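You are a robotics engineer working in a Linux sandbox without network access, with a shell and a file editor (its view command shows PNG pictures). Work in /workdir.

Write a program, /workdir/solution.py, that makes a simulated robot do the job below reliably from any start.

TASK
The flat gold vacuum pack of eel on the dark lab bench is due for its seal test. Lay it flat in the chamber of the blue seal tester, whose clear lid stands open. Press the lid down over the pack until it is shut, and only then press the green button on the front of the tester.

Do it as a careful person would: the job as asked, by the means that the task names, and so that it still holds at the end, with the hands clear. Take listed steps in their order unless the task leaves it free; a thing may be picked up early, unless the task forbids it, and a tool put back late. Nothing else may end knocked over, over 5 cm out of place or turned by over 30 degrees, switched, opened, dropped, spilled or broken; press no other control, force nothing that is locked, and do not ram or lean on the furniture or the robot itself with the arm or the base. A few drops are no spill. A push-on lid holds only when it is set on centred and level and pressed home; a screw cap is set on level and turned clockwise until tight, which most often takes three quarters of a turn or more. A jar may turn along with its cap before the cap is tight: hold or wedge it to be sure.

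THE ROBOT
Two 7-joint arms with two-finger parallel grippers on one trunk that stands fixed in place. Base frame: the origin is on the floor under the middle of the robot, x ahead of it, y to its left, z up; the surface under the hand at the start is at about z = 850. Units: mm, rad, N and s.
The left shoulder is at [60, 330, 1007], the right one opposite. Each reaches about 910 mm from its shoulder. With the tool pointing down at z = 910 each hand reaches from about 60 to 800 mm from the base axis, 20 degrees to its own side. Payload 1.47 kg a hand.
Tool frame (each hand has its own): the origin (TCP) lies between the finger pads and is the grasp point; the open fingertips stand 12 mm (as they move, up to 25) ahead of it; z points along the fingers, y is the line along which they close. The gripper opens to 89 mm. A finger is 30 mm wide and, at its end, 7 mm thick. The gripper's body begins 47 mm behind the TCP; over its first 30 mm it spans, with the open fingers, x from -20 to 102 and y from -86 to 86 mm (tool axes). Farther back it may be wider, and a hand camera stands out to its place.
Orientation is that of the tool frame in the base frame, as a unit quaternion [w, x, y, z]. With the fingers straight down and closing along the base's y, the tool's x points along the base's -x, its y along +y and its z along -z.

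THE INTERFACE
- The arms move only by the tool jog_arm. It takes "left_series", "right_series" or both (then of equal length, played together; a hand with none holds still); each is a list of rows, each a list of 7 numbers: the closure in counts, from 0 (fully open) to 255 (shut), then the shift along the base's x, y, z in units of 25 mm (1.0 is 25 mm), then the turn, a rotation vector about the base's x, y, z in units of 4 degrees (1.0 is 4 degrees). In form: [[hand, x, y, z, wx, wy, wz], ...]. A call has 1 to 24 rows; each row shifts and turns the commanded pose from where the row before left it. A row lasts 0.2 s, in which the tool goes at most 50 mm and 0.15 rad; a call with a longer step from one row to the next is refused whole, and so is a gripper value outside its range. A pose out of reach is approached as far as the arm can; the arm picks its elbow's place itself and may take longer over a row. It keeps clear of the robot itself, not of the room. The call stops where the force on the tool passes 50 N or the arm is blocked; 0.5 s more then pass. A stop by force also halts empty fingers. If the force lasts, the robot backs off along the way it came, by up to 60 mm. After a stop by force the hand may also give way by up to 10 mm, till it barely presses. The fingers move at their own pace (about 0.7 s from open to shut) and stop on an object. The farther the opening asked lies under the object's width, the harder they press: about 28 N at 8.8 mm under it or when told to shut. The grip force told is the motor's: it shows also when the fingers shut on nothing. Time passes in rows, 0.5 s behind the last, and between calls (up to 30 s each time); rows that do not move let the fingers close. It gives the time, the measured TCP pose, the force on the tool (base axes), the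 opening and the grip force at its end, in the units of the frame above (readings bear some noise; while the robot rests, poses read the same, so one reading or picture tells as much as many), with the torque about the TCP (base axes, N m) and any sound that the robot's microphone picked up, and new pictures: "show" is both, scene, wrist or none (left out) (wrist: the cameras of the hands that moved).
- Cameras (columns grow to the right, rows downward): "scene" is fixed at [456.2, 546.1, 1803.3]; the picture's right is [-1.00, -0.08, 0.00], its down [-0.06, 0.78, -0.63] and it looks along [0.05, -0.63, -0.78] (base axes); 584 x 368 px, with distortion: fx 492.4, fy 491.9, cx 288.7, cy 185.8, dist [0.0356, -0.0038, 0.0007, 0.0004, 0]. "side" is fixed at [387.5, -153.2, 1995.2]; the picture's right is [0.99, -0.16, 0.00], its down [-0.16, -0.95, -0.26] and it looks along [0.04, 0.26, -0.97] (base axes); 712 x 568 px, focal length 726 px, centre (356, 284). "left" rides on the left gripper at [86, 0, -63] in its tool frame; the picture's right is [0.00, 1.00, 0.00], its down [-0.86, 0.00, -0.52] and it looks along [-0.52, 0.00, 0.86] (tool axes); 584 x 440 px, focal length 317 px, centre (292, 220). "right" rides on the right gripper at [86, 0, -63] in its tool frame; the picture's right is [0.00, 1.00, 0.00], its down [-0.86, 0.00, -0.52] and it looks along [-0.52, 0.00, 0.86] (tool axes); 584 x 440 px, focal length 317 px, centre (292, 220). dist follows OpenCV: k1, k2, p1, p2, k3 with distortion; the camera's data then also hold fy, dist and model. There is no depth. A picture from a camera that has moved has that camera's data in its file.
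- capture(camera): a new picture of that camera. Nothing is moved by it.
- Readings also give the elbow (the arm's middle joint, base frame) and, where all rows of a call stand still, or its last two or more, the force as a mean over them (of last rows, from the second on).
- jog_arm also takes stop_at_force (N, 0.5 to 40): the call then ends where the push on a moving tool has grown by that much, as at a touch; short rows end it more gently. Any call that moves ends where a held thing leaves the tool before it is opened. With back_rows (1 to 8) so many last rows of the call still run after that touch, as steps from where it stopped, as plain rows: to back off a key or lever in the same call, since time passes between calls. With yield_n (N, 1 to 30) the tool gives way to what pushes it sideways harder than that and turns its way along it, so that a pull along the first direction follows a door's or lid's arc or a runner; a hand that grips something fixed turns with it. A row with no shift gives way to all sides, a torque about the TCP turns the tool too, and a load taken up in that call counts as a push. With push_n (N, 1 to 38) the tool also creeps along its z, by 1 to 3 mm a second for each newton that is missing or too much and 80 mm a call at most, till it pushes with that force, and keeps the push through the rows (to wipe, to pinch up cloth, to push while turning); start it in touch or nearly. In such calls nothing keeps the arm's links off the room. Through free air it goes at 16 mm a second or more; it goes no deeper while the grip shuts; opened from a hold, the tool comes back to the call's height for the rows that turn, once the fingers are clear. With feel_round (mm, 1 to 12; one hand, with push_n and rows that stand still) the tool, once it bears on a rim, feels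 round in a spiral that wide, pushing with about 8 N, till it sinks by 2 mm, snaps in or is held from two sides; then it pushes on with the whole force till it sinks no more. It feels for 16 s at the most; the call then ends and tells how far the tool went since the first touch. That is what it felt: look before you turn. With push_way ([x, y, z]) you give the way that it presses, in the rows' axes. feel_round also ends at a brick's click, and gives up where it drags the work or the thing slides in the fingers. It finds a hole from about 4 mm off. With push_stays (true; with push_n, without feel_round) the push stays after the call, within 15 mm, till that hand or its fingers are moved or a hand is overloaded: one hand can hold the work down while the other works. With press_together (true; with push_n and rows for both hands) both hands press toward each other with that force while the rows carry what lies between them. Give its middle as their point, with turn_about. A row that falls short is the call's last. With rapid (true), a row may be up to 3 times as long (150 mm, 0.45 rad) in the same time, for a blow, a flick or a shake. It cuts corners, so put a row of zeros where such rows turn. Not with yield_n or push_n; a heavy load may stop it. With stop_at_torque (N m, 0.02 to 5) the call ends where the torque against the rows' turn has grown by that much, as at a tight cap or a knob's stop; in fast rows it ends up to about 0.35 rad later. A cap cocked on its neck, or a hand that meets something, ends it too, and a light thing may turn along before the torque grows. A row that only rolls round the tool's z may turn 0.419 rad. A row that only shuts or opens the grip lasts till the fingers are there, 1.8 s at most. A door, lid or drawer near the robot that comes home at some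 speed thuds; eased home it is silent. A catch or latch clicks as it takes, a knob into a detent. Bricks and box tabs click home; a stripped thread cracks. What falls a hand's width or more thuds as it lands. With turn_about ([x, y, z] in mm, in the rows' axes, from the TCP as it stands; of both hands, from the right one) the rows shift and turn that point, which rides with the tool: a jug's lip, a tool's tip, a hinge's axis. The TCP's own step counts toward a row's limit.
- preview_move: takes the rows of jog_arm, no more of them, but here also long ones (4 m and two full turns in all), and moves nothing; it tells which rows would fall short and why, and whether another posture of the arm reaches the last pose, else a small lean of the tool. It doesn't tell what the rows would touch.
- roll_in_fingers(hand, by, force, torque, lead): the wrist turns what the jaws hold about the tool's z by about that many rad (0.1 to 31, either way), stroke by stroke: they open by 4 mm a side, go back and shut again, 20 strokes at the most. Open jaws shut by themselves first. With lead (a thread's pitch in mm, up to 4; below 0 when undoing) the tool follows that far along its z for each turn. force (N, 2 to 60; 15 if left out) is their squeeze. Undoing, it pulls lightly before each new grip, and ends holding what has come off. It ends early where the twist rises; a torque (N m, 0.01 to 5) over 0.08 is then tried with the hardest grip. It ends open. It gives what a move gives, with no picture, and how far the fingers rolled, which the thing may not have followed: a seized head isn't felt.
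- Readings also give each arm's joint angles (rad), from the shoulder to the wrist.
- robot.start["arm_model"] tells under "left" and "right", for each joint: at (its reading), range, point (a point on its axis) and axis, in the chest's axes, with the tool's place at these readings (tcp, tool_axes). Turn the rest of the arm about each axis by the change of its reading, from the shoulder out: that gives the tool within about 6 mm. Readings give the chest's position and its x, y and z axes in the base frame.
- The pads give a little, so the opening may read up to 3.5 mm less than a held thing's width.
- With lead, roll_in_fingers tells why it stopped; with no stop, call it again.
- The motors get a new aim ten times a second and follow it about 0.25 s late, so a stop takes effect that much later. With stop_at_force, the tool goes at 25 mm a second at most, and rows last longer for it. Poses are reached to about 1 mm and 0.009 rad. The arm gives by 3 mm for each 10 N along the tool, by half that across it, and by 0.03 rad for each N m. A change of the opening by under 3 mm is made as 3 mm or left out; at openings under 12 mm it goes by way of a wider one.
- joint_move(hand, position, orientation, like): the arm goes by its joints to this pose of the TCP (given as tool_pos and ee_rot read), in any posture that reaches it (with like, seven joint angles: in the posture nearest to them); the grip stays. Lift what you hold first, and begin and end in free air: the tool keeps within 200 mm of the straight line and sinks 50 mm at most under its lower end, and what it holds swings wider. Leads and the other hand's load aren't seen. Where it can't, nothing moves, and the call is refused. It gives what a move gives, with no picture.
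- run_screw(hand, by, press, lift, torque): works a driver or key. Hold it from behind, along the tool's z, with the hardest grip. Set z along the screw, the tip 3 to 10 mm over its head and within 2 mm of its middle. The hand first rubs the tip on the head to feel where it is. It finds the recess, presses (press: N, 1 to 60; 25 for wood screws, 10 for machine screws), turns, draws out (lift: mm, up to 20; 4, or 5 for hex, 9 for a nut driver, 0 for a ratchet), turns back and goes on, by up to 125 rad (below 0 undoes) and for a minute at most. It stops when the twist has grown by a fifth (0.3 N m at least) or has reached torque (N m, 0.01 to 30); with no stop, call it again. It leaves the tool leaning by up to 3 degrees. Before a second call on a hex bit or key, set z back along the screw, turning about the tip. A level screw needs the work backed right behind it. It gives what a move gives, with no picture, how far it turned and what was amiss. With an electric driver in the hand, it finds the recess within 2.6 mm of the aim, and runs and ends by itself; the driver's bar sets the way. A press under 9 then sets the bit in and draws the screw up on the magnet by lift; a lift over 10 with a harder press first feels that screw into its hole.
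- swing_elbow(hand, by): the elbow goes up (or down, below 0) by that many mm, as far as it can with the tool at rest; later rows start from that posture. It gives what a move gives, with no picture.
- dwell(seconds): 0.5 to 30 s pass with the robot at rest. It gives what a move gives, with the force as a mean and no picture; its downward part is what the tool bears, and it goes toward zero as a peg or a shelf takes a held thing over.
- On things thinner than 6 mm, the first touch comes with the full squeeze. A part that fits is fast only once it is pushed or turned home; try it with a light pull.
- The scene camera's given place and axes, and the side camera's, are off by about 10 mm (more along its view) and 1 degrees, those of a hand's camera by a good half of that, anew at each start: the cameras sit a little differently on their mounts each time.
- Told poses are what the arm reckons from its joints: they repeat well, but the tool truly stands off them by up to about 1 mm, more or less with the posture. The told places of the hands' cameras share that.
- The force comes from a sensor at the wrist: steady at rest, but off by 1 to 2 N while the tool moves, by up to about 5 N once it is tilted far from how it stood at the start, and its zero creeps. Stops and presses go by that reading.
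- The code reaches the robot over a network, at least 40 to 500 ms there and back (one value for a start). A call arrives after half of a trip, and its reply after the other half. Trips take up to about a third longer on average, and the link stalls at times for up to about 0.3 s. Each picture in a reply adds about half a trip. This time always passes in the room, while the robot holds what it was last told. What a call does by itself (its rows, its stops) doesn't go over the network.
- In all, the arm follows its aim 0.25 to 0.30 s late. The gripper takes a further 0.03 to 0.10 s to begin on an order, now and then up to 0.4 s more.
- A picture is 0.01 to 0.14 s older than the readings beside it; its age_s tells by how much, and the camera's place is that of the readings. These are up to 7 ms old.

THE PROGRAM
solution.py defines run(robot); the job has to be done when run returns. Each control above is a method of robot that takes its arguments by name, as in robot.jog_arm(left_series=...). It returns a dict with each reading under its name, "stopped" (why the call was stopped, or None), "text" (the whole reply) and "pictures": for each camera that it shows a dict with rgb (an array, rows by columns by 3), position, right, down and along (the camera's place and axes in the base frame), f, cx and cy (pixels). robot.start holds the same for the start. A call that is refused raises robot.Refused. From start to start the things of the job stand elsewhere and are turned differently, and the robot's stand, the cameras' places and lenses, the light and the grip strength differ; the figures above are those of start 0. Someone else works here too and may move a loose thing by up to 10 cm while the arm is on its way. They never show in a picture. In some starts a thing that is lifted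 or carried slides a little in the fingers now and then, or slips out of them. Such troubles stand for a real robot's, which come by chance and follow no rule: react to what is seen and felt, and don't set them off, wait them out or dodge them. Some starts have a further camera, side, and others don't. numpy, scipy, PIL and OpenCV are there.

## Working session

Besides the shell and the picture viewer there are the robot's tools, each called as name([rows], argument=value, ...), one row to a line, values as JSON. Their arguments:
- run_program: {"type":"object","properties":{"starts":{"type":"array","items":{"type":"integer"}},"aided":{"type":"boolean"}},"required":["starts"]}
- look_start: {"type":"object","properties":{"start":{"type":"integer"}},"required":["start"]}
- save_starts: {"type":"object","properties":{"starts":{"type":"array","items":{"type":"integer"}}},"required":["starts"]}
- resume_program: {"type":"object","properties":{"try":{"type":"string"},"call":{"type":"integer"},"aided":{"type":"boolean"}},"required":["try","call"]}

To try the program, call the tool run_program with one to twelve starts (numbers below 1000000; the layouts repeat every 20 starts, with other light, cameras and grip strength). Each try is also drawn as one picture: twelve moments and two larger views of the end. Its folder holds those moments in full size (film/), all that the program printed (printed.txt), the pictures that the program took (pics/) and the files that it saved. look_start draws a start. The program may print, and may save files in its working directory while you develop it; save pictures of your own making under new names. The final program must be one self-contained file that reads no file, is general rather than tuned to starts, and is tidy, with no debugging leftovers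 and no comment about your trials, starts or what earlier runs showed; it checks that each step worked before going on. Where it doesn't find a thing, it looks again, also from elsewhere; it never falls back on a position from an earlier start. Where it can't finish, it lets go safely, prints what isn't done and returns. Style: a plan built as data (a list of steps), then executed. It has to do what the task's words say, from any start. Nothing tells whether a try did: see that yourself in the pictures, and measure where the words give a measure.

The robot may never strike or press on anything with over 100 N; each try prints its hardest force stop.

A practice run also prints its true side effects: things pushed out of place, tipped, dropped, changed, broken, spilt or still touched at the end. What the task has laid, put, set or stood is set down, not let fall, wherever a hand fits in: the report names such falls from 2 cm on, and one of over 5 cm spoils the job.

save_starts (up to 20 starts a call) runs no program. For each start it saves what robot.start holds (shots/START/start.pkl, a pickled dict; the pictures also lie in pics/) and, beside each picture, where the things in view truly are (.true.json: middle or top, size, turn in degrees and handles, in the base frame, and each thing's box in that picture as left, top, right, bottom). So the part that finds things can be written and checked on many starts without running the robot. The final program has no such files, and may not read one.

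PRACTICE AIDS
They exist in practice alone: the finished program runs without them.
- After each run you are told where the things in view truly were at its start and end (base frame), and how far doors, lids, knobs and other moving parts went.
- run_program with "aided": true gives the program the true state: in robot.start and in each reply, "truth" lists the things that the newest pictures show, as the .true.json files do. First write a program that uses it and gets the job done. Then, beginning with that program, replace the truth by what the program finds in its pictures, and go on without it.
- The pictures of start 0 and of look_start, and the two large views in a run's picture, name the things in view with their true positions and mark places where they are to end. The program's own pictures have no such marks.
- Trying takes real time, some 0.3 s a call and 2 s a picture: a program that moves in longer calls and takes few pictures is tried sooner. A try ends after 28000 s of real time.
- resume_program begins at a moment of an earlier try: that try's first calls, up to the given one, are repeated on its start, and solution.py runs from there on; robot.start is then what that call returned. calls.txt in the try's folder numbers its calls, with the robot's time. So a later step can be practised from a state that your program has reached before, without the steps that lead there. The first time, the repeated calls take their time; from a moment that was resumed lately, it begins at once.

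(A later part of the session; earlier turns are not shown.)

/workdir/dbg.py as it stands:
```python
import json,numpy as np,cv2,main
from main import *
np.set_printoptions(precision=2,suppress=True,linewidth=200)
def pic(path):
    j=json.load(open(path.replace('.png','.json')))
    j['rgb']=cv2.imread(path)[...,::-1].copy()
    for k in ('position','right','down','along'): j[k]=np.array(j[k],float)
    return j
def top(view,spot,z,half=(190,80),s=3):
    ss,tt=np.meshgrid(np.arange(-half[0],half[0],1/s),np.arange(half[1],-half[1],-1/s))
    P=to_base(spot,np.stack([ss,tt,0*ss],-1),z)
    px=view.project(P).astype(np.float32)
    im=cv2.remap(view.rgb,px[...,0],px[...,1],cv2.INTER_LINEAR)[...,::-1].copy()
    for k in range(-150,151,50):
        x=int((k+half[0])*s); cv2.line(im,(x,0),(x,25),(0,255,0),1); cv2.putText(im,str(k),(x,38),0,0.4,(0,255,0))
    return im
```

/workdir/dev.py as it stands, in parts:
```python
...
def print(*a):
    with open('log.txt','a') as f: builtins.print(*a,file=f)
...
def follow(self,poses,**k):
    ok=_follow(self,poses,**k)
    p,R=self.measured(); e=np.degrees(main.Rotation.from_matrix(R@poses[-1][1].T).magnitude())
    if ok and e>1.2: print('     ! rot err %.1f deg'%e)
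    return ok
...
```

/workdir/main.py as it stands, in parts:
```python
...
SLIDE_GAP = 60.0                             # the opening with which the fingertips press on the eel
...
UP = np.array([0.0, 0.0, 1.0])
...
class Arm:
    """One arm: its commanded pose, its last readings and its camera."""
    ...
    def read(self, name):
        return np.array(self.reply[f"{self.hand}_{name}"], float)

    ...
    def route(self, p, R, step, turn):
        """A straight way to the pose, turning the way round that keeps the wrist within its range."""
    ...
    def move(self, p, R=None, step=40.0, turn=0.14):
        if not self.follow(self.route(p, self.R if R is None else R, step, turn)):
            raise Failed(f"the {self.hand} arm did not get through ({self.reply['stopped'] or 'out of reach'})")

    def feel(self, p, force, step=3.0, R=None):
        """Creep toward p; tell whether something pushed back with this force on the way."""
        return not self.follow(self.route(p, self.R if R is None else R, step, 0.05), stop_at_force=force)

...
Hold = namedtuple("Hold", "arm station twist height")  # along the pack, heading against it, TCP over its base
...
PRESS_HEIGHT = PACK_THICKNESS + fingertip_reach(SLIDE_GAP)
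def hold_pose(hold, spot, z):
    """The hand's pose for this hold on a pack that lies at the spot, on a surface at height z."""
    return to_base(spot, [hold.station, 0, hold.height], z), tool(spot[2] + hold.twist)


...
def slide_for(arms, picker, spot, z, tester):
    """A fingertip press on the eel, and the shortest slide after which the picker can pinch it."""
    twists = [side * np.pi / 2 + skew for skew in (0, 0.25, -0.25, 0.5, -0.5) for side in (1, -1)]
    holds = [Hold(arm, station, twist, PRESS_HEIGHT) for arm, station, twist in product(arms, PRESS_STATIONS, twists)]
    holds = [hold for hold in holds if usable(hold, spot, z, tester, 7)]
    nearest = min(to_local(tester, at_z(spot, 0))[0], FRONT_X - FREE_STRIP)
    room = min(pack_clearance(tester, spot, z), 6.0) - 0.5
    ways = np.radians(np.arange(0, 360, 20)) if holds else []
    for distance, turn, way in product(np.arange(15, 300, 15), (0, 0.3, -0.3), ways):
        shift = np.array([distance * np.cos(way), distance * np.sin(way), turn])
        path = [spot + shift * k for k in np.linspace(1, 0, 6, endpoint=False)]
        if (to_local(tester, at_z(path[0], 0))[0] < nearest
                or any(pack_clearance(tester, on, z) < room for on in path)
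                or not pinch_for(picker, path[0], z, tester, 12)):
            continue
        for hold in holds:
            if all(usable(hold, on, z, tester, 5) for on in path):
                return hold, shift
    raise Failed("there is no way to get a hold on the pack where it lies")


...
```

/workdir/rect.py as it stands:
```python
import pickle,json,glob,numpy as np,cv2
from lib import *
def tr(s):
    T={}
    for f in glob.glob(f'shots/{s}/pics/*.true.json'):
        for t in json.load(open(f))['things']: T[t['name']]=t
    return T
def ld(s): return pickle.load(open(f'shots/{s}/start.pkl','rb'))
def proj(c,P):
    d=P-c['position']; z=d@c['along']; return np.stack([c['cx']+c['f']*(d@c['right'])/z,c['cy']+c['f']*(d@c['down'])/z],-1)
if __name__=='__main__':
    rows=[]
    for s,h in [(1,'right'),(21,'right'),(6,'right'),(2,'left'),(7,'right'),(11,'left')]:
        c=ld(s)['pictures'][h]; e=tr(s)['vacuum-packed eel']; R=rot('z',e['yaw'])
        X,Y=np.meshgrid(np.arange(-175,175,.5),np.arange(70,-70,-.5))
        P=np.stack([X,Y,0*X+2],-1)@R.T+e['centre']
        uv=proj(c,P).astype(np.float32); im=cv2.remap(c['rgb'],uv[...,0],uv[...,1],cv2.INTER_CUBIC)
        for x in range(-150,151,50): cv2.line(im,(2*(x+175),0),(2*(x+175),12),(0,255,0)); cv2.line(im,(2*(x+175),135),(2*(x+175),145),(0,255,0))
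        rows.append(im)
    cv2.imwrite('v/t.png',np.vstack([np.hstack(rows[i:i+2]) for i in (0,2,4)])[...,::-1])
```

View /workdir/runs/017_start30/film.png

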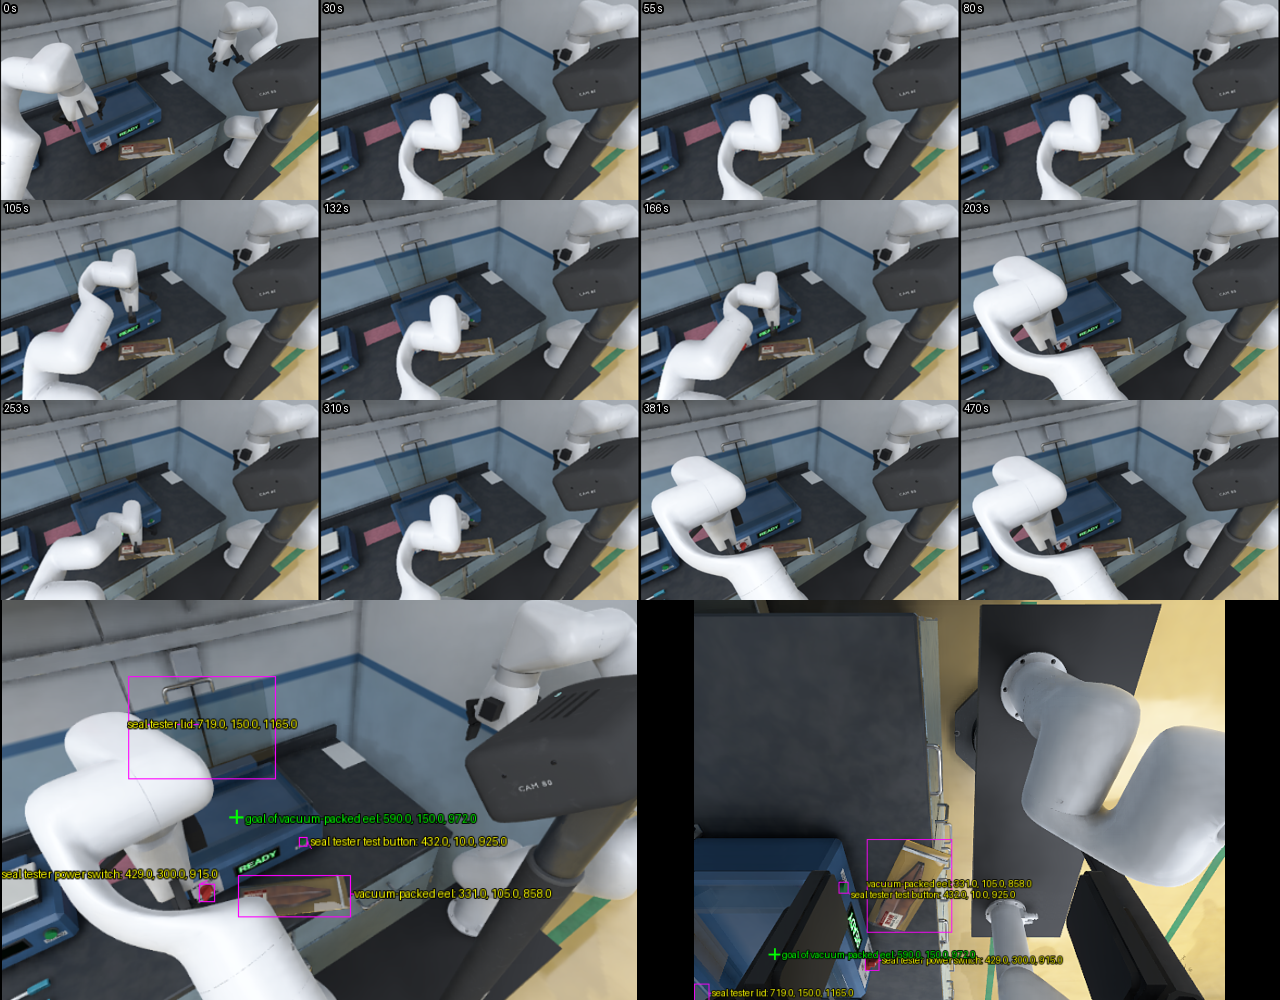

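```bash
cd /workdir && grep -A12 'slide_for' runs/017_start22/log.txt | grep -v 'fit_' | cut -c1-120 | head -100
```

```text
  > slide_for ('right', 0.0, -1.5707963267948966, array([-28.2,  10.3,   0. ])) cpu0.3
  #12 l n1 t35 [ 349.5  244.7 1151.1] F [-0.4  0.1 -0.2] g 88.9 0.2 q [ 0.4 -1.  -0.1  2.4 -0.1  1.2  0.1] e [-134  420 
  #13 l n17 t39 [ 200.6  350.  1257. ] F [ 0.1 -0.2 -0.2] g 88.9 0.1 q [-0.3 -0.8  0.   1.8  0.   2.2  1.3] e [-109  281
  #14 joint_move l t40 [ 200.3  350.4 1257.5] q [-0.1 -0.8 -0.   1.8 -0.   2.2  1.4] e [-113  307 1248] 
  #15 r n24 t45 [ 350.9   44.5 1127.4] F [-0.3 -0.7  0. ] g 88.9 0.0 q [ 0.7 -0.1  0.2  1.7  0.   1.5 -0.8] e [  80 -300
  #16 r n11 t48 [ 421.1  224.5 1068. ] F [-0.3 -0.1  0.3] g 88.9 0.0 q [ 0.8  0.7  0.3  0.8 -0.2  1.6 -2.1] e [ 199 -151
  #17 r n4 t49 [420.5 224.2 938.3] F [ 0.2 -0.2  0.5] g 88.9 0.1 q [ 0.8  0.7  0.3  1.1 -0.2  1.3 -2.1] e [ 208 -148 119
  > track_pack [420.7 225. ] 273 z850 score 1.00 flat 1.00 err [ 0.7  3.  -0.3] true [420.0, 222.0, 858.0] tilt 0 cpu0.0
  #19 r n4 t51 [421.6 225.1 902.5] F [ 0.  -0.3  0.1] g 60.1 0.0 q [ 0.8  0.8  0.3  1.2 -0.2  1.2 -2.1] e [ 212 -146 118
  #20 r n8 f3 t53 [421.7 225.  887.6] F [-0.1 -0.1  1. ] g 60.1 0.0 q [ 0.8  0.8  0.3  1.2 -0.2  1.2 -2.1] e [ 214 -145 
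  #21 r n1 t54 [421.6 225.2 887.6] F [-0.6 -0.7  4.2] g 60.5 1.3 q [ 0.8  0.8  0.3  1.2 -0.2  1.2 -2.1] e [ 214 -145 118
  #22 r n4 t55 [393.7 235.2 887.3] F [ 1.  -1.1  4. ] g 60.5 0.9 q [ 0.8  0.7  0.3  1.2 -0.2  1.2 -2. ] e [ 205 -144 118
--
  > slide_for ('left', 0.0, -1.0707963267948966, array([ 2.6, 14.8,  0.3])) cpu0.3
  #30 l n22 t78 [ 395.8  228.4 1067.7] F [-0.4 -0.1  0.2] g 88.9 0.1 q [ 1.4 -0.7 -0.8  2.1 -0.5  1.6 -1.9] e [  73  500
  #31 l n4 t79 [395.4 228.4 937.4] F [-0.2  0.1  0.1] g 88.9 0.1 q [ 1.4 -0.7 -1.   2.5 -0.6  1.2 -1.9] e [  78  503 124
  > track_pack [395.5 232.6] 265 z850 score 1.00 flat 1.00 err [-1.5  3.6 -0.1] true [397.0, 229.0, 858.0] tilt 0 cpu0.0
  #33 l n4 t80 [394.9 230.4 902. ] F [-0.1  0.1  0.2] g 60.1 0.0 q [ 1.4 -0.7 -1.1  2.5 -0.7  1.1 -1.9] e [  82  496 125
  #34 l n8 f3 t83 [394.8 230.3 887.2] F [ 0.1 -0.4  0.4] g 60.1 0.1 q [ 1.4 -0.6 -1.1  2.5 -0.7  1.  -1.9] e [  86  491 
  #35 l n1 t83 [395.  230.3 886.9] F [-2.2 -1.3  6.8] g 60.5 1.0 q [ 1.4 -0.6 -1.1  2.5 -0.7  1.  -1.9] e [  86  491 125
  #36 l n7 t85 [399.6 246.9 886.7] F [-1.  -1.4  6.4] g 60.5 0.3 q [ 1.4 -0.6 -1.1  2.6 -0.6  1.  -1.7] e [  73  482 126
  #37 l n1 t86 [398.5 247.9 904.2] F [ 0.  -0.1  0. ] g 60.1 0.1 q [ 1.3 -0.6 -1.   2.5 -0.6  1.1 -1.7] e [  67  488 125
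  #38 l n5 t88 [ 397.9  248.  1067.1] F [-0.1 -0.4 -0.1] g 88.9 0.1 q [ 1.3 -0.7 -0.8  2.2 -0.5  1.5 -1.7] e [  54  494 
  #39 l n20 t92 [ 325.9  265.2 1140. ] F [ 0.1 -0.3  0. ] g 88.9 0.1 q [ 0.5 -1.1 -0.1  2.5 -0.2  1.3  0.2] e [-144  457
--
  > slide_for ('left', 0.0, -1.0707963267948966, array([-2.6, 14.8,  0.3])) cpu0.3
  #41 l n22 t98 [ 401.5  235.  1067.5] F [ 0.1 -0.4  0.1] g 88.9 0.1 q [ 1.4 -0.7 -0.8  2.1 -0.5  1.6 -2. ] e [  73  499
  #42 l n4 t99 [401.  235.5 937.6] F [ 0.1 -0.1  0.2] g 88.9 0.1 q [ 1.4 -0.7 -1.   2.4 -0.6  1.2 -1.9] e [  77  505 124
  > track_pack [399.3 236.5] 266 z850 score 1.00 flat 1.00 err [-0.7  2.5 -0.2] true [400.0, 234.0, 858.0] tilt 0 cpu0.0
  #44 l n4 t101 [400.9 236.3 901.9] F [-0.2 -0.1  0.3] g 60.1 0.1 q [ 1.4 -0.7 -1.1  2.5 -0.7  1.1 -1.9] e [  83  497 12
  #45 l n8 f3 t103 [401.5 236.4 887.1] F [-0.3 -0.3  0.3] g 60.1 0.6 q [ 1.4 -0.6 -1.1  2.5 -0.7  1.  -1.9] e [  87  492
  #46 l n1 t104 [401.8 236.1 886.7] F [-1.1  0.1  6.3] g 60.5 1.6 q [ 1.4 -0.6 -1.1  2.5 -0.7  1.  -1.9] e [  88  491 12
  #47 l n7 t106 [397.8 250.9 886.8] F [ 0.3 -0.5  6. ] g 60.5 1.3 q [ 1.3 -0.6 -1.1  2.6 -0.6  1.  -1.7] e [  69  486 12
  #48 l n1 t106 [395.5 252.2 904.2] F [-0.1 -0.3 -0.1] g 60.1 0.0 q [ 1.3 -0.7 -1.   2.5 -0.6  1.1 -1.7] e [  62  492 12
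  #49 l n5 t108 [ 395.9  251.3 1067.2] F [-0.4  0.   0.1] g 88.9 0.0 q [ 1.3 -0.7 -0.8  2.2 -0.5  1.5 -1.7] e [  53  497
  #50 l n20 t113 [ 322.2  269.1 1140.2] F [-0.2 -0.4  0.1] g 88.9 0.2 q [ 0.5 -1.1 -0.1  2.5 -0.2  1.3  0.2] e [-147  45
--
  > slide_for ('left', 0.0, -1.0707963267948966, array([-2.6, 14.8,  0.3])) cpu0.3
  #52 l n22 t118 [ 397.2  236.3 1067.3] F [-0.1 -0.4  0. ] g 88.9 0.1 q [ 1.4 -0.7 -0.8  2.1 -0.5  1.6 -1.9] e [  71  50
  #53 l n4 t120 [396.7 236.7 937.7] F [0.1 0.1 0.4] g 88.9 0.1 q [ 1.4 -0.7 -1.   2.5 -0.6  1.2 -1.9] e [  74  508 1245]
  > track_pack [398.8 238.1] 266 z850 score 1.00 flat 1.00 err [-0.2  3.1 -0.2] true [399.0, 235.0, 858.0] tilt 0 cpu0.0
  #55 l n4 t121 [397.2 238.9 902.5] F [-0.2  0.2  0.1] g 60.1 0.1 q [ 1.4 -0.7 -1.1  2.5 -0.7  1.1 -1.9] e [  79  501 12
  #56 l n8 f3 t123 [397.3 239.  886.8] F [-0.4  0.1  1. ] g 60.1 0.2 q [ 1.4 -0.7 -1.1  2.5 -0.7  1.  -1.9] e [  83  496
  #57 l n1 t124 [397.5 238.7 886.5] F [-2.1  0.3  7.2] g 60.5 1.6 q [ 1.4 -0.7 -1.1  2.5 -0.7  1.  -1.9] e [  84  496 12
  #58 l n7 t126 [396.6 252.6 886.7] F [0.5 0.2 6.4] g 60.5 1.5 q [ 1.3 -0.6 -1.1  2.6 -0.6  1.  -1.7] e [  68  489 1259]
  #59 l n1 t127 [395.2 253.2 904.1] F [-0.1 -0.1 -0.1] g 60.1 0.1 q [ 1.3 -0.7 -1.   2.5 -0.6  1.1 -1.7] e [  62  494 12
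  #60 l n5 t128 [ 395.7  253.7 1067.6] F [0.3 0.  0. ] g 88.9 0.0 q [ 1.3 -0.7 -0.8  2.2 -0.5  1.5 -1.7] e [  52  499 12
  #61 l n20 t133 [ 321.6  269.4 1139.6] F [-0.2  0.   0.3] g 88.9 0.0 q [ 0.5 -1.1 -0.1  2.5 -0.2  1.3  0.2] e [-148  45
--
  > slide_for ('left', -30.0, -1.0707963267948966, array([-11.5,   9.6,   0. ])) cpu0.2
  #63 l n21 t138 [ 399.2  271.3 1066.7] F [-0.2 -0.3  0.4] g 88.9 0.1 q [ 1.4 -0.8 -0.8  2.2 -0.5  1.6 -1.9] e [  62  52
  #64 l n4 t140 [399.3 271.2 936.9] F [-0.4 -0.3  0.1] g 88.9 0.0 q [ 1.4 -0.8 -1.   2.5 -0.7  1.3 -1.9] e [  64  530 12
  > track_pack [398.4 243. ] 269 z850 score 1.00 flat 1.00 err [-0.6  3.   0.3] true [399.0, 240.0, 858.0] tilt 0 cpu0.0
  #66 l n4 t141 [397.7 272.9 900.8] F [-0.1 -0.6  0.3] g 60.1 0.0 q [ 1.4 -0.8 -1.1  2.5 -0.8  1.2 -1.9] e [  68  526 12
  #67 l n8 f3 t143 [398.2 272.5 886.9] F [-0.4 -0.3  0.1] g 60.1 0.3 q [ 1.4 -0.8 -1.1  2.6 -0.8  1.1 -1.9] e [  71  523
  #68 l n1 t144 [398.4 272.3 886.7] F [-2.1  0.   6.8] g 60.5 1.7 q [ 1.4 -0.8 -1.1  2.5 -0.8  1.1 -1.9] e [  72  522 12
  #69 l n2 t145 [388.2 282.7 886.8] F [ 0.9 -1.4  6.2] g 60.8 1.8 q [ 1.3 -0.8 -1.1  2.6 -0.8  1.1 -1.9] e [  56  531 12
  #70 l n1 t146 [386.1 282.9 904. ] F [-0.1 -0.1 -0.1] g 60.1 0.0 q [ 1.3 -0.8 -1.   2.6 -0.8  1.2 -1.9] e [  50  533 12
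  #71 l n5 t147 [ 386.5  283.4 1067.4] F [-0.3 -0.1  0. ] g 88.9 0.1 q [ 1.3 -0.8 -0.8  2.2 -0.5  1.6 -1.9] e [  46  525
  #72 l n21 t152 [ 313.2  270.8 1140.1] F [-0.2 -0.2  0. ] g 88.9 0.0 q [ 0.5 -1.2 -0.1  2.5 -0.2  1.3  0.2] e [-158  44
--
  > slide_for ('left', -30.0, -1.0707963267948966, array([-2.6, 14.8,  0.3])) cpu0.4
  #92 l n20 t186 [ 393.   238.6 1066.9] F [-0.2 -0.1  0.5] g 88.9 0.0 q [ 1.3 -0.7 -0.7  2.2 -0.4  1.5 -1.9] e [  54  49
  #93 l n4 t187 [392.7 238.7 936.9] F [0.1 0.  0. ] g 88.9 0.2 q [ 1.3 -0.7 -0.9  2.5 -0.6  1.2 -1.9] e [  61  495 1255]
  > track_pack [393.4 208.6] 268 z850 score 1.00 flat 1.00 err [0.4 1.6 0.5] true [393.0, 207.0, 858.0] tilt 0 cpu0.0
  #95 l n4 t189 [392.4 239.1 901.9] F [-0.1 -0.2  0.3] g 60.1 0.0 q [ 1.3 -0.6 -1.   2.5 -0.6  1.1 -1.9] e [  67  485 12
  #96 l n8 f3 t191 [392.9 239.  887. ] F [-0.2 -0.1  0.2] g 60.1 0.6 q [ 1.3 -0.6 -1.   2.6 -0.6  1.  -1.9] e [  71  479
  #97 l n1 t191 [393.2 238.8 886.8] F [-1.6  0.3  6.6] g 60.5 1.1 q [ 1.3 -0.6 -1.   2.6 -0.6  1.  -1.9] e [  72  479 12
  #98 l n6 t193 [383.8 252.1 886.7] F [ 0.9 -1.1  5.3] g 60.5 1.0 q [ 1.2 -0.6 -1.   2.6 -0.6  1.  -1.7] e [  52  479 12
  #99 l n1 t194 [382.5 252.5 904. ] F [-0.4  0.1 -0.1] g 60.1 0.0 q [ 1.2 -0.6 -0.9  2.6 -0.6  1.1 -1.7] e [  46  484 12
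  #100 l n5 t196 [ 382.   252.9 1067.4] F [-0.2  0.   0.2] g 88.9 0.0 q [ 1.2 -0.7 -0.7  2.2 -0.4  1.5 -1.7] e [  35  49
  #101 l n19 t200 [ 319.5  247.6 1139.2] F [ 0.1 -0.2  0. ] g 88.9 0.0 q [ 0.5 -1.1 -0.1  2.5 -0.1  1.2  0.1] e [-147  4
--
  > slide_for ('left', -30.0, -1.0707963267948966, array([ 2.6, 14.8,  0.3])) cpu0.4
  #103 l n21 t206 [ 393.3  238.7 1065.2] F [-0.1 -0.2  0.2] g 88.9 0.1 q [ 1.3 -0.7 -0.7  2.2 -0.4  1.5 -1.9] e [  54  4
  #104 l n4 t207 [393.2 238.8 935.5] F [-0.1  0.3  0. ] g 88.9 0.1 q [ 1.3 -0.7 -0.9  2.5 -0.6  1.2 -1.9] e [  59  491 1
  > track_pack [390.7 211. ] 269 z850 score 1.00 flat 1.00 err [-1.3  3.  -0.1] true [392.0, 208.0, 858.0] tilt 0 cpu0.0
  #106 l n4 t208 [392.2 240.9 900.1] F [0.1 0.3 0.1] g 60.1 0.1 q [ 1.3 -0.6 -1.   2.5 -0.6  1.1 -1.9] e [  66  486 1260
  #107 l n8 f3 t210 [392.8 240.6 886.9] F [0.  0.  0.5] g 60.1 0.3 q [ 1.3 -0.6 -1.   2.6 -0.6  1.  -1.9] e [  70  481 1
  #108 l n1 t211 [393.1 240.3 886.6] F [-1.9 -0.1  6.7] g 60.8 1.6 q [ 1.3 -0.6 -1.   2.6 -0.6  1.  -1.9] e [  71  480 1
  #109 l n7 t213 [385.9 253.6 886.5] F [-0.1 -0.7  5.9] g 60.5 1.1 q [ 1.2 -0.6 -1.   2.6 -0.6  1.  -1.7] e [  52  477 1
  #110 l n1 t214 [384.4 254.8 904.7] F [-0.1  0.1 -0.2] g 60.1 0.1 q [ 1.2 -0.6 -0.9  2.6 -0.6  1.1 -1.7] e [  44  483 1
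  #111 l n5 t216 [ 384.1  254.4 1066.7] F [ 0.1  0.2 -0.1] g 88.9 0.0 q [ 1.2 -0.7 -0.7  2.2 -0.4  1.5 -1.7] e [  35  49
  #112 l n19 t220 [ 321.9  248.6 1138.8] F [ 0.   0.  -0.1] g 88.9 0.1 q [ 0.5 -1.1 -0.1  2.5 -0.2  1.2  0.2] e [-147  4
--
  > slide_for ('left', -30.0, -1.0707963267948966, array([ 2.6, 14.8,  0.3])) cpu0.3
  #114 l n21 t225 [ 391.6  240.6 1065.8] F [-0.2 -0.1  0.3] g 88.9 0.1 q [ 1.3 -0.7 -0.7  2.2 -0.5  1.5 -1.9] e [  53  4
  #115 l n4 t227 [390.6 240.1 935.6] F [0.  0.1 0.4] g 88.9 0.0 q [ 1.3 -0.7 -0.9  2.5 -0.6  1.2 -1.9] e [  58  494 1256
  > track_pack [390.2 212. ] 269 z850 score 1.00 flat 1.00 err [-0.8  3.   0.2] true [391.0, 209.0, 858.0] tilt 0 cpu0.0
  #117 l n4 t228 [390.7 242.7 900. ] F [0.2 0.1 0.4] g 60.1 0.0 q [ 1.3 -0.6 -1.   2.6 -0.6  1.1 -1.9] e [  64  485 1261
  #118 l n8 f3 t230 [390.7 242.2 887.1] F [-0.1  0.2  0.3] g 60.1 0.1 q [ 1.3 -0.6 -1.   2.6 -0.6  1.  -1.9] e [  69  48
  #119 l n1 t231 [390.9 242.  886.8] F [-1.9  0.7  6.6] g 60.5 1.5 q [ 1.3 -0.6 -1.   2.6 -0.6  1.  -1.9] e [  69  483 1
  #120 l n6 t233 [385.4 255.  886.5] F [ 0.6 -1.4  5.5] g 60.5 0.9 q [ 1.2 -0.6 -1.   2.6 -0.6  1.  -1.7] e [  51  480 1
  #121 l n1 t234 [384.4 255.5 903.9] F [0.2 0.1 0. ] g 60.1 0.0 q [ 1.2 -0.6 -0.9  2.6 -0.6  1.1 -1.7] e [  45  485 1261
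  #122 l n5 t235 [ 383.9  255.7 1067.5] F [ 0.   0.  -0.2] g 88.9 0.0 q [ 1.2 -0.7 -0.7  2.2 -0.4  1.5 -1.7] e [  33  49
  #123 l n19 t240 [ 321.6  250.2 1139.1] F [ 0.1  0.1 -0.1] g 88.9 0.1 q [ 0.5 -1.1 -0.1  2.5 -0.2  1.2  0.1] e [-146  4
--
  > slide_for ('left', -30.0, -1.0707963267948966, array([ 2.6, 14.8,  0.3])) cpu0.3
  #125 l n21 t245 [ 391.2  243.4 1065.8] F [ 0.1 -0.2  0.3] g 88.9 0.1 q [ 1.3 -0.7 -0.7  2.2 -0.5  1.5 -1.9] e [  53  4
  #126 l n4 t246 [390.7 243.7 935. ] F [0.1 0.1 0.3] g 88.9 0.0 q [ 1.3 -0.7 -0.9  2.5 -0.6  1.2 -1.9] e [  58  498 1253
```

```bash
cd /workdir && python3 summ.py 'runs/017*' | grep -E '==|IN HAND|STOP|could' | cut -c1-150; grep -B8 -A22 'could not' runs/017_start20/log.txt | cut -c1-150; cat t_plan.py
```

```text
== runs/017_start20
     > track_pack IN HAND [ 2.  -0.3] -0.1 flat True true [588.0, 151.0, 1051.0] yaw 89.0 tilt 1 cpu0.0
   could not lay the pack in the chamber: the pack slipped out over the chamber
     > track_pack IN HAND [-0.5 -0.9] -0.0 flat True true [584.0, 149.0, 991.0] yaw 89.0 tilt 0 cpu0.0
== runs/017_start21
     > track_pack IN HAND [0.1 0.6] 0.6 flat True true [587.0, 46.0, 1052.0] yaw -91.0 tilt 0 cpu0.0
== runs/017_start22
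     #83 l n6 t169 [ 396.4  219.  1064.3] F [-0.1  0.  -0.3] g 58.9 0.1 q [-0.  -0.4  0.3  2.2  0.1  1.4  1.8] e [ -20  313 1293] thud STOP stopped in
   could not bring the pack over the chamber: the left arm did not get through (stopped in row 4 (left hand): the held thing left the tool; the comman
   could not get over the pack: the pack does not stay where the hand can take it
     > track_pack IN HAND [ 2.5 -0.4] -0.3 flat True true [635.0, 97.0, 1051.0] yaw -91.0 tilt 0 cpu0.0
== runs/017_start23
     > track_pack IN HAND [2.2 0.9] 0.5 flat False true [636.0, 47.0, 1053.0] yaw -91.0 tilt 0 cpu0.0
== runs/017_start24
     > track_pack IN HAND [ 1.1 -1.5] -0.6 flat False true [635.0, 152.0, 1052.0] yaw 89.0 tilt 1 cpu0.0
== runs/017_start25
     > track_pack IN HAND [-2.5  1. ] 0.2 flat True true [688.0, 46.0, 1068.0] yaw -90.0 tilt 9 cpu0.0
== runs/017_start26
     > track_pack IN HAND [-4.6 -0.5] 0.6 flat False true [586.0, 148.0, 1052.0] yaw 89.0 tilt 0 cpu0.0
== runs/017_start27
     > track_pack IN HAND [1.  0.6] 0.2 flat True true [636.0, 148.0, 1052.0] yaw 89.0 tilt 0 cpu0.0
== runs/017_start28
     > track_pack IN HAND [-0.7  0.3] -0.1 flat True true [638.0, 101.0, 1059.0] yaw 90.0 tilt 2 cpu0.0
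== runs/017_start29
     > track_pack IN HAND [-0.6  0.5] 0.3 flat True true [586.0, 152.0, 1052.0] yaw 90.0 tilt 0 cpu0.0
== runs/017_start30
   could not get over the pack: the pack does not stay where the hand can take it
   could not get over the pack: the pack does not stay where the hand can take it
   could not get over the pack: the pack does not stay where the hand can take it
   could not get over the pack: the pack does not stay where the hand can take it
   could not get over the pack: the pack does not stay where the hand can take it
== runs/017_start31
     > track_pack IN HAND [ 3.  -0.3] -0.1 flat True true [689.0, 146.0, 1057.0] yaw -90.0 tilt 3 cpu0.0
  #20 l n8 t43 [ 351.7  107.6 1066.7] F [ 0.2  0.  -1.3] g 72.8 19.7 q [ 0.9 -0.4 -0.2  2.1 -0.1  1.4 -0.9] e [  29  384 1298]  
  #21 l n10 t46 [ 588.5  106.5 1066.2] F [-0.2 -0.1 -1.4] g 72.8 20.0 q [ 0.7  0.4 -0.3  1.3  0.1  1.5 -1.2] e [ 192  250 1262]  
done: bring the pack over the chamber
  > fit_sides 0.77 cpu0.0
  > track_pack IN HAND [ 2.  -0.3] -0.1 flat True true [588.0, 151.0, 1051.0] yaw 89.0 tilt 1 cpu0.0
  #23 l n1 t48 [ 587.6  103.8 1066.3] F [ 0.1  0.1 -1.2] g 72.8 19.2 q [ 0.7  0.4 -0.3  1.3  0.1  1.5 -1.2] e [ 192  250 1262]  
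  #24 l n10 f5 t50 [ 587.8  104.1 1016.7] F [ 0.  -0.1 -1.3] g 72.8 19.7 q [ 0.7  0.4 -0.4  1.5  0.1  1.4 -1.3] e [ 187  247 1263]  
  #25 l n10 f5 t52 [ 589.1  103.8 1010.4] F [ 1.3 -0.1  3.8] g 59.5 1.4 q [ 0.7  0.4 -0.4  1.5  0.1  1.3 -1.3] e [ 186  248 1264]  TOUCH
could not lay the pack in the chamber: the pack slipped out over the chamber
  #26 l n2 t54 [ 587.7  104.2 1007.5] F [0.  0.3 0.3] g 75.7 0.0 q [ 0.7  0.4 -0.4  1.5  0.1  1.3 -1.3] e [ 185  248 1264]  
  #27 l n4 t55 [ 587.6  104.8 1057.1] F [0.4 0.6 0. ] g 75.7 0.1 q [ 0.7  0.4 -0.4  1.3  0.1  1.5 -1.2] e [ 188  250 1264]  
  #28 l n3 t57 [ 587.6  104.7 1148.7] F [-0.1  0.2  0.3] g 88.4 0.2 q [ 0.6  0.5 -0.3  0.9  0.2  1.8 -1.2] e [ 219  242 1243]  
  #29 l n23 t62 [ 198.8  350.4 1255. ] F [0.7 0.4 0.1] g 88.4 0.0 q [ 0.2 -0.8 -0.1  1.8 -0.1  2.2  1.7] e [-116  374 1243]  
  #30 joint_move l t63 [ 200.2  349.6 1257. ] q [-0.1 -0.8 -0.   1.8 -0.   2.2  1.4] e [-114  308 1247] 
  > fit_sides 0.97 cpu0.0
  > track_pack [569.5 139.9] 89 z972 score 0.64 flat 1.00 err [-13.5  -9.1  -0.5] true [583.0, 149.0, 980.0] tilt 0 cpu0.0
done: find the pack
  #32 l n18 t68 [ 499.4  166.4 1263. ] F [-0.2 -0.2  0. ] g 88.8 0.1 q [ 0.4 -0.3 -0.   1.7 -0.   1.3  0. ] e [  27  346 1302]  
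  > fit_sides 1.0 cpu0.0
  > track_pack [583.3 151. ] 89 z972 score 0.83 flat 1.00 err [ 0.3  2.  -0.2] true [583.0, 149.0, 980.0] tilt 0 cpu0.0
  #34 l n13 t73 [ 582.1  106.8 1088. ] F [0.  0.2 0. ] g 88.4 0.0 q [ 0.4  0.3 -0.   1.3  0.   1.5 -1.2] e [ 194  272 1267]  
  #35 l n2 t74 [ 582.1  106.9 1039.1] F [-0.3 -0.2  0.3] g 88.8 0.0 q [ 0.4  0.3 -0.   1.4  0.   1.4 -1.2] e [ 188  274 1270]  
  > fit_sides 1.0 cpu0.0
  > track_pack [584.6 151. ] 89 z972 score 1.00 flat 1.00 err [ 1.6  2.  -0.3] true [583.0, 149.0, 980.0] tilt 0 cpu0.0
done: get over the pack
  #37 l n2 t76 [ 582.8  106.4 1010.4] F [-0.2 -0.1  0.3] g 88.4 0.1 q [ 0.4  0.3 -0.   1.5  0.   1.3 -1.2] e [ 188  274 1270]  
  #38 l n11 f3.5 t78 [583.8 106.8 988.6] F [-0.3  0.2  0.9] g 88.8 0.4 q [ 0.4  0.3 -0.   1.6  0.   1.2 -1.2] e [ 191  274 1268]  TOUCH
  #39 l n1 t79 [583.2 107.  993.5] F [0.2 0.1 0.2] g 88.4 0.1 q [ 0.4  0.3 -0.   1.6  0.   1.3 -1.2] e [ 190  274 1269]  
  #40 l n2 t81 [583.5 106.8 994.5] F [-1.1  0.   2.1] g 72.8 19.7 q [ 0.4  0.3 -0.   1.5 -0.   1.3 -1.2] e [ 191  273 1268]  
  #41 l n4 t83 [ 583.4  106.1 1005.7] F [-0.1  0.  -1.2] g 72.8 19.9 q [ 0.4  0.3 -0.   1.5 -0.   1.3 -1.2] e [ 191  273 1268]  
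done: pick the pack up
from dbg import *
from rect import ld,tr
import time,sys
class R: pass
def arms(s):
    r=R(); r.start=ld(s); return [Arm(r,'left'),Arm(r,'right')]
def plan(A,S,T,z=850.):
    h=pinch_for(A[0],S,z,T,7)
    if h: return 'pinch %.0f %.1f'%(h.station,h.twist)
    t=time.time()
    try:
        h,sh=slide_for(A,A[0],S,z,T); return 'slide %s %.0f %.2f %s cpu%.1f'%(h.arm.hand,h.station,h.twist,sh,time.time()-t)
    except Failed: return 'NONE cpu%.1f'%(time.time()-t)
def lay(s):
    T=tr(s); e=T['vacuum-packed eel']; c=T['seal tester chamber']; c=c.get('top') or c.get('centre')
    return np.r_[e['centre'][:2],np.radians(e['yaw'])],np.array([c[0],c[1],0.])
if __name__=='__main__':
    A=arms(0); rng=np.random.default_rng(0)
    for s in range(20):
        S,T=lay(s); print(s,T[:2],S[:2],round(np.degrees(S[2])),plan(A,S,T))
    n=0;cnt=Counter()
    for s in list(range(20))*12:
        S,T=lay(s); a=rng.uniform(0,6.28); S=S+np.r_[rng.uniform(30,100)*np.array([np.cos(a),np.sin(a)]),rng.normal(0,.2)]
        if pack_clearance(T,S,850)<1 or S[0]<T[0]-335+20: continue
        r=plan(A,S,T); cnt[' '.join(r.split()[:2]) if r[0]=='s' else r.split()[0]]+=1
        if r[0]=='N' or ('cpu' in r and float(r.split('cpu')[1])>8): print(s,S[:2]-T[:2],round(np.degrees(S[2])),T[:2],r)
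    print(cnt)
```

```bash
cd /workdir && ls runs/017_start20/ runs/017_start20/pics; cat runs/017_start20/pics/022_left.json 2>/dev/null | head -c 1200; nproc; free -g | head -2; du -sh runs
```

```text
runs/017_start20/:
calls.txt
film
film.png
log.txt
pics
printed.txt
solution.py

runs/017_start20/pics:
000_left.json
000_left.png
000_right.json
000_right.png
000_scene.json
000_scene.png
000_side.json
000_side.png
009_left.json
009_left.png
012_left.json
012_left.png
016_left.json
016_left.png
029_left.json
029_left.png
040_scene.json
040_scene.png
042_left.json
042_left.png
047_left.json
047_left.png
054_left.json
054_left.png
064_left.json
064_left.png
097_left.json
097_left.png
103_left.json
103_left.png
2
               total        used        free      shared  buff/cache   available
Mem:               3           0           3           0           0           3
478M	runs
```

```bash
cd /workdir && cp main.py old/main_v2.py && python3 - <<'E'
s=open('main.py').read()
old=s[s.index("    ways = np.radians(np.arange(0, 360, 20)) if holds else []"):s.index("        path = [spot + shift * k")]
new='''    ways = np.radians(np.arange(0, 360, 20)) if holds else []
    for distance, way in product(np.arange(20, 300, 15), ways):
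        shift = np.array([distance * np.cos(way), distance * np.sin(way), 0])
'''
s=s.replace(old,new)
open('main.py','w').write(s)
E
time python3 t_plan.py
```

```text
0 [590. 150.] [330. -48.] 63 pinch -45 3.1
1 [590.  50.] [ 304. -166.] -85 pinch -45 0.0
2 [640. 100.] [420. 222.] -87 slide right 0 -1.57 [-26.81  22.5    0.  ] cpu0.4
3 [640.  50.] [ 455. -274.] -39 pinch -45 0.0
4 [640. 150.] [ 465. -165.] 1 pinch -45 3.1
5 [690.  50.] [ 432. -207.] -119 pinch -45 0.0
6 [590. 150.] [327. -70.] 68 pinch -45 3.1
7 [640. 150.] [ 426. -165.] 119 pinch -45 3.1
8 [640. 100.] [384. -50.] 120 slide left -30 1.57 [-11.29 -64.01   0.  ] cpu0.3
9 [590. 150.] [298.  -3.] 93 pinch -45 3.1
10 [590. 150.] [331. 105.] -116 pinch -35 0.0
11 [690. 150.] [426. 229.] -70 pinch -45 3.1
12 [640. 150.] [ 380. -106.] -113 pinch -45 0.0
13 [640. 100.] [ 388. -132.] -95 pinch -45 0.0
14 [590.  50.] [375. -87.] -77 slide left -30 -1.57 [-26.81  22.5    0.  ] cpu0.4
15 [640. 100.] [ 396. -229.] 46 pinch -45 3.1
16 [590. 150.] [ 354. -162.] 180 pinch -45 0.0
17 [590. 100.] [ 403. -212.] -12 pinch -45 3.1
18 [590.  50.] [335. -78.] -120 slide left -30 -1.32 [-15.32  12.86   0.  ] cpu0.3
19 [640. 100.] [394. 175.] -85 slide left -30 -1.32 [-26.81  22.5    0.  ] cpu0.5
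5 [-244.27 -354.52] -134 [690.  50.] NONE cpu0.2
Counter({'pinch': 98, 'slide left': 14, 'slide right': 9, 'NONE': 1})
real	0m8.172s
user	0m6.768s
sys	0m1.430s
```

```bash
cd /workdir && sed -n 93,98p runs/017_start22/calls.txt; cat > solution.py <<'E'
import sys; sys.path.insert(0,'/workdir')
import numpy as np, pickle
from main import *
from rect import ld
def run(robot):
    class R: pass
    st=ld(22); st.update({k:v for k,v in robot.start.items() if k.startswith('left_')})
    r=R(); r.start=st
    arm=Arm(r,'left'); arm.robot=robot; arm.gap=SLIDE_GAP
    def truth():
        o=robot.capture(camera='left'); e=[t for t in o['truth'] if 'eel' in t['name']][0]
        return np.r_[e['centre'][:2],np.radians(e['yaw'])]
    sgn=1
    for st,tw,depth in ((-30,-1.07,3),(-30,-1.07,6),(-30,-1.07,9),(-45,-1.07,6),(-60,-1.07,6),(-30,-1.57,3),(-30,-1.57,6),(-30,-1.57,9),(-60,-1.57,6),(-45,-1.57,6)):
        S=truth()
        hold=Hold(arm,st,tw,PRESS_HEIGHT)
        p,Rm=hold_pose(hold,S,850)
        arm.move(p+15*UP,Rm,step=10)
        arm.feel(p-8*UP,3)
        arm.move(arm.p-depth*UP); F=arm.read('contact_force'); M=arm.read('moment')
        turn=0.3 if S[2]<-1.45 else -0.3
        shift=np.array([-10. if S[0]>350 else 0,-15*np.sign(S[1]-200),turn])
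        arm.move(*hold_pose(hold._replace(height=arm.p[2]-850),S+shift,850),step=8,turn=0.05); F2=arm.read('contact_force')
        arm.move(arm.p+20*UP)
        d=truth()-S
        print(st,tw,depth,F,M,F2,'want',shift[:2],round(np.degrees(turn)),'got',d[:2],round(np.degrees(d[2])))
E
```

```text
93 187.1 s jog_arm
94 187.1 s capture
95 188.6 s jog_arm
96 190.6 s jog_arm
97 191.4 s jog_arm
98 193.2 s jog_arm
```

resume_program(try="017_start22", call=95, aided=true)

```text
start 22: the program crashed; ended at 189 s after 0 calls; force stops 0; side effects: none; picture: runs/018_start22/film.png
truly, at the start (base frame, mm): vacuum-packed eel middle [420.0, 222.0, 858.0], turned -87.0 degrees; seal tester chamber top [640.0, 100.0, 972.0], turned -90.0 degrees; seal tester lid middle [769.0, 100.0, 1165.0], turned to 96.0 degrees (shut 0.0, open 96.0); seal tester test button middle [482.0, -40.0, 925.0], slid to -0.0 (shut 0.0, open 4.0); seal tester power switch middle [479.0, 250.0, 915.0], turned to 90.0 degrees (shut 0.0, open 90.0)
truly, at the end (base frame, mm): vacuum-packed eel middle [393.0, 207.0, 858.0], turned -92.0 degrees; seal tester chamber top [640.0, 100.0, 972.0], turned -90.0 degrees; seal tester lid middle [769.0, 100.0, 1165.0], turned to 96.0 degrees (shut 0.0, open 96.0); seal tester test button middle [482.0, -40.0, 925.0], slid to -0.0 (shut 0.0, open 4.0); seal tester power switch middle [479.0, 250.0, 915.0], turned to 90.0 degrees (shut 0.0, open 90.0); north lab bench fifth unit top drawer middle [529.0, 400.0, 703.0], slid to 0.0 (shut 0.0, open 432.0); swab reader read button middle [562.0, 590.0, 920.0], slid to -0.0 (shut 0.0, open 4.0); wiping cloth middle [747.0, 399.0, 852.0], its own corners [[695.0, 289.0, 851.0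], [700.0, 288.0, 852.0], [699.0, 506.0, 853.0], [696.0, 508.0, 851.0]], 55% lying open; north lab bench fifth unit second drawer middle [529.0, 400.0, 528.0], slid to 0.0 (shut 0.0, open 432.0); hygiene swab middle [390.0, 700.0, 856.0], turned -90.0 degrees; hygiene swab middle [440.0, 700.0, 856.0], turned -90.0 degrees
truly, parts that move: seal tester lid turns from 0 (shut) to 96 (open) degrees: 96 at the start, 96 to 96 on the way, 96 at the end; seal tester test button slides from 0 (shut) to 4 (open) mm: -0 at the start, -0 to -0 on the way, -0 at the end; seal tester power switch turns from 0 (shut) to 90 (open) degrees: 90 at the start, 90 to 90 on the way, 90 at the end; swab reader read button slides from 0 (shut) to 4 (open) mm: -0 at the start, -0 to -0 on the way, -0 at the end; north lab bench fifth unit top drawer slides from 0 (shut) to 432 (open) mm: 0 at the start, 0 to 0 on the way, 0 at the end; north lab bench fifth unit second drawer slides from 0 (shut) to 432 (open) mm: 0 at the start, 0 to 0 on the way, 0 at the end
Traceback (most recent call last):
  File "solution.py", line 7, in run
    st=ld(22); st.update({k:v for k,v in robot.start.items() if k.startswith('left_')})
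  File "/workdir/rect.py", line 8, in ld
    def ld(s): return pickle.load(open(f'shots/{s}/start.pkl','rb'))
                                  ~~~~^^^^^^^^^^^^^^^^^^^^^^^^^^^^^
FileNotFoundError: [Errno 2] No such file or directory: 'shots/22/start.pkl'
```

```bash
cd /workdir && sed -i "s#open(f'shots/#open(f'/workdir/shots/#; s#f'shots/#f'/workdir/shots/#g" rect.py && cat rect.py | head -20
```

```text
import pickle,json,glob,numpy as np,cv2
from lib import *
def tr(s):
    T={}
    for f in glob.glob(f'/workdir/shots/{s}/pics/*.true.json'):
        for t in json.load(open(f))['things']: T[t['name']]=t
    return T
def ld(s): return pickle.load(open(f'/workdir/shots/{s}/start.pkl','rb'))
def proj(c,P):
    d=P-c['position']; z=d@c['along']; return np.stack([c['cx']+c['f']*(d@c['right'])/z,c['cy']+c['f']*(d@c['down'])/z],-1)
if __name__=='__main__':
    rows=[]
    for s,h in [(1,'right'),(21,'right'),(6,'right'),(2,'left'),(7,'right'),(11,'left')]:
        c=ld(s)['pictures'][h]; e=tr(s)['vacuum-packed eel']; R=rot('z',e['yaw'])
        X,Y=np.meshgrid(np.arange(-175,175,.5),np.arange(70,-70,-.5))
        P=np.stack([X,Y,0*X+2],-1)@R.T+e['centre']
        uv=proj(c,P).astype(np.float32); im=cv2.remap(c['rgb'],uv[...,0],uv[...,1],cv2.INTER_CUBIC)
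        for x in range(-150,151,50): cv2.line(im,(2*(x+175),0),(2*(x+175),12),(0,255,0)); cv2.line(im,(2*(x+175),135),(2*(x+175),145),(0,255,0))
        rows.append(im)
    cv2.imwrite('v/t.png',np.vstack([np.hstack(rows[i:i+2]) for i in (0,2,4)])[...,::-1])
```

resume_program(try="017_start22", call=95, aided=true)

```text
start 22: the program crashed; ended at 200 s after 12 calls; force stops 0; side effects: lab pack is still touched; picture: runs/019_start22/film.png
truly, at the start (base frame, mm): vacuum-packed eel middle [420.0, 222.0, 858.0], turned -87.0 degrees; seal tester chamber top [640.0, 100.0, 972.0], turned -90.0 degrees; seal tester lid middle [769.0, 100.0, 1165.0], turned to 96.0 degrees (shut 0.0, open 96.0); seal tester test button middle [482.0, -40.0, 925.0], slid to -0.0 (shut 0.0, open 4.0); seal tester power switch middle [479.0, 250.0, 915.0], turned to 90.0 degrees (shut 0.0, open 90.0)
truly, at the end (base frame, mm): vacuum-packed eel middle [384.0, 186.0, 858.0], turned -83.0 degrees; seal tester chamber top [640.0, 100.0, 972.0], turned -90.0 degrees; seal tester lid middle [769.0, 100.0, 1165.0], turned to 96.0 degrees (shut 0.0, open 96.0); seal tester test button middle [482.0, -40.0, 925.0], slid to -0.0 (shut 0.0, open 4.0); seal tester power switch middle [479.0, 250.0, 915.0], turned to 90.0 degrees (shut 0.0, open 90.0); north lab bench fifth unit top drawer middle [529.0, 400.0, 703.0], slid to 0.0 (shut 0.0, open 432.0); wiping cloth middle [747.0, 399.0, 852.0], its own corners [[695.0, 289.0, 851.0], [700.0, 288.0, 852.0], [699.0, 506.0, 853.0], [696.0, 508.0, 851.0]], 55% lying open; north lab bench fifth unit second drawer middle [529.0, 400.0, 528.0], slid to 0.0 (shut 0.0, open 432.0)
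truly, parts that move: seal tester lid turns from 0 (shut) to 96 (open) degrees: 96 at the start, 96 to 96 on the way, 96 at the end; seal tester test button slides from 0 (shut) to 4 (open) mm: -0 at the start, -0 to -0 on the way, -0 at the end; seal tester power switch turns from 0 (shut) to 90 (open) degrees: 90 at the start, 90 to 90 on the way, 90 at the end; north lab bench fifth unit top drawer slides from 0 (shut) to 432 (open) mm: 0 at the start, 0 to 0 on the way, 0 at the end; north lab bench fifth unit second drawer slides from 0 (shut) to 432 (open) mm: 0 at the start, 0 to 0 on the way, 0 at the end
-30 -1.07 3 [-2.2  0.9  7.2] [0.06 0.12 0.  ] [1.  2.3 6.1] want [-10. -15.] 17 got [-14. -17.] 9
Traceback (most recent call last):
  File "solution.py", line 23, in run
    arm.move(*hold_pose(hold._replace(height=arm.p[2]-850),S+shift,850),step=8,turn=0.05); F2=arm.read('contact_force')
    ~~~~~~~~^^^^^^^^^^^^^^^^^^^^^^^^^^^^^^^^^^^^^^^^^^^^^^^^^^^^^^^^^^^^^^^^^^^^^^^^^^^^^
  File "/workdir/main.py", line 497, in move
    raise Failed(f"the {self.hand} arm did not get through ({self.reply['stopped'] or 'out of reach'})")
main.Failed: the left arm did not get through (stopped in row 1 (left hand): the held thing left the tool; the commanded pose is now the measured one)
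```

```bash
cd /workdir && python3 - <<'E'
s=open('solution.py').read()
s=s.replace("arm.move(*hold_pose(hold._replace(height=arm.p[2]-850),S+shift,850),step=8,turn=0.05); F2=arm.read('contact_force')",
"""goal=hold_pose(hold._replace(height=arm.p[2]-850),S+shift,850); n=0
        while not arm.follow(arm.route(*goal,8,0.05)) and n<4: n+=1
        F2=arm.read('contact_force'); print('stops',n,'gripF',arm.read('gripper_force'),arm.read('finger_gap'))""")
s=s.replace("arm.move(arm.p+20*UP)","top=arm.p+20*UP; arm.follow([(top,arm.R)]) or arm.move(top)")
open('solution.py','w').write(s)
E
```

```text
(no output)
```

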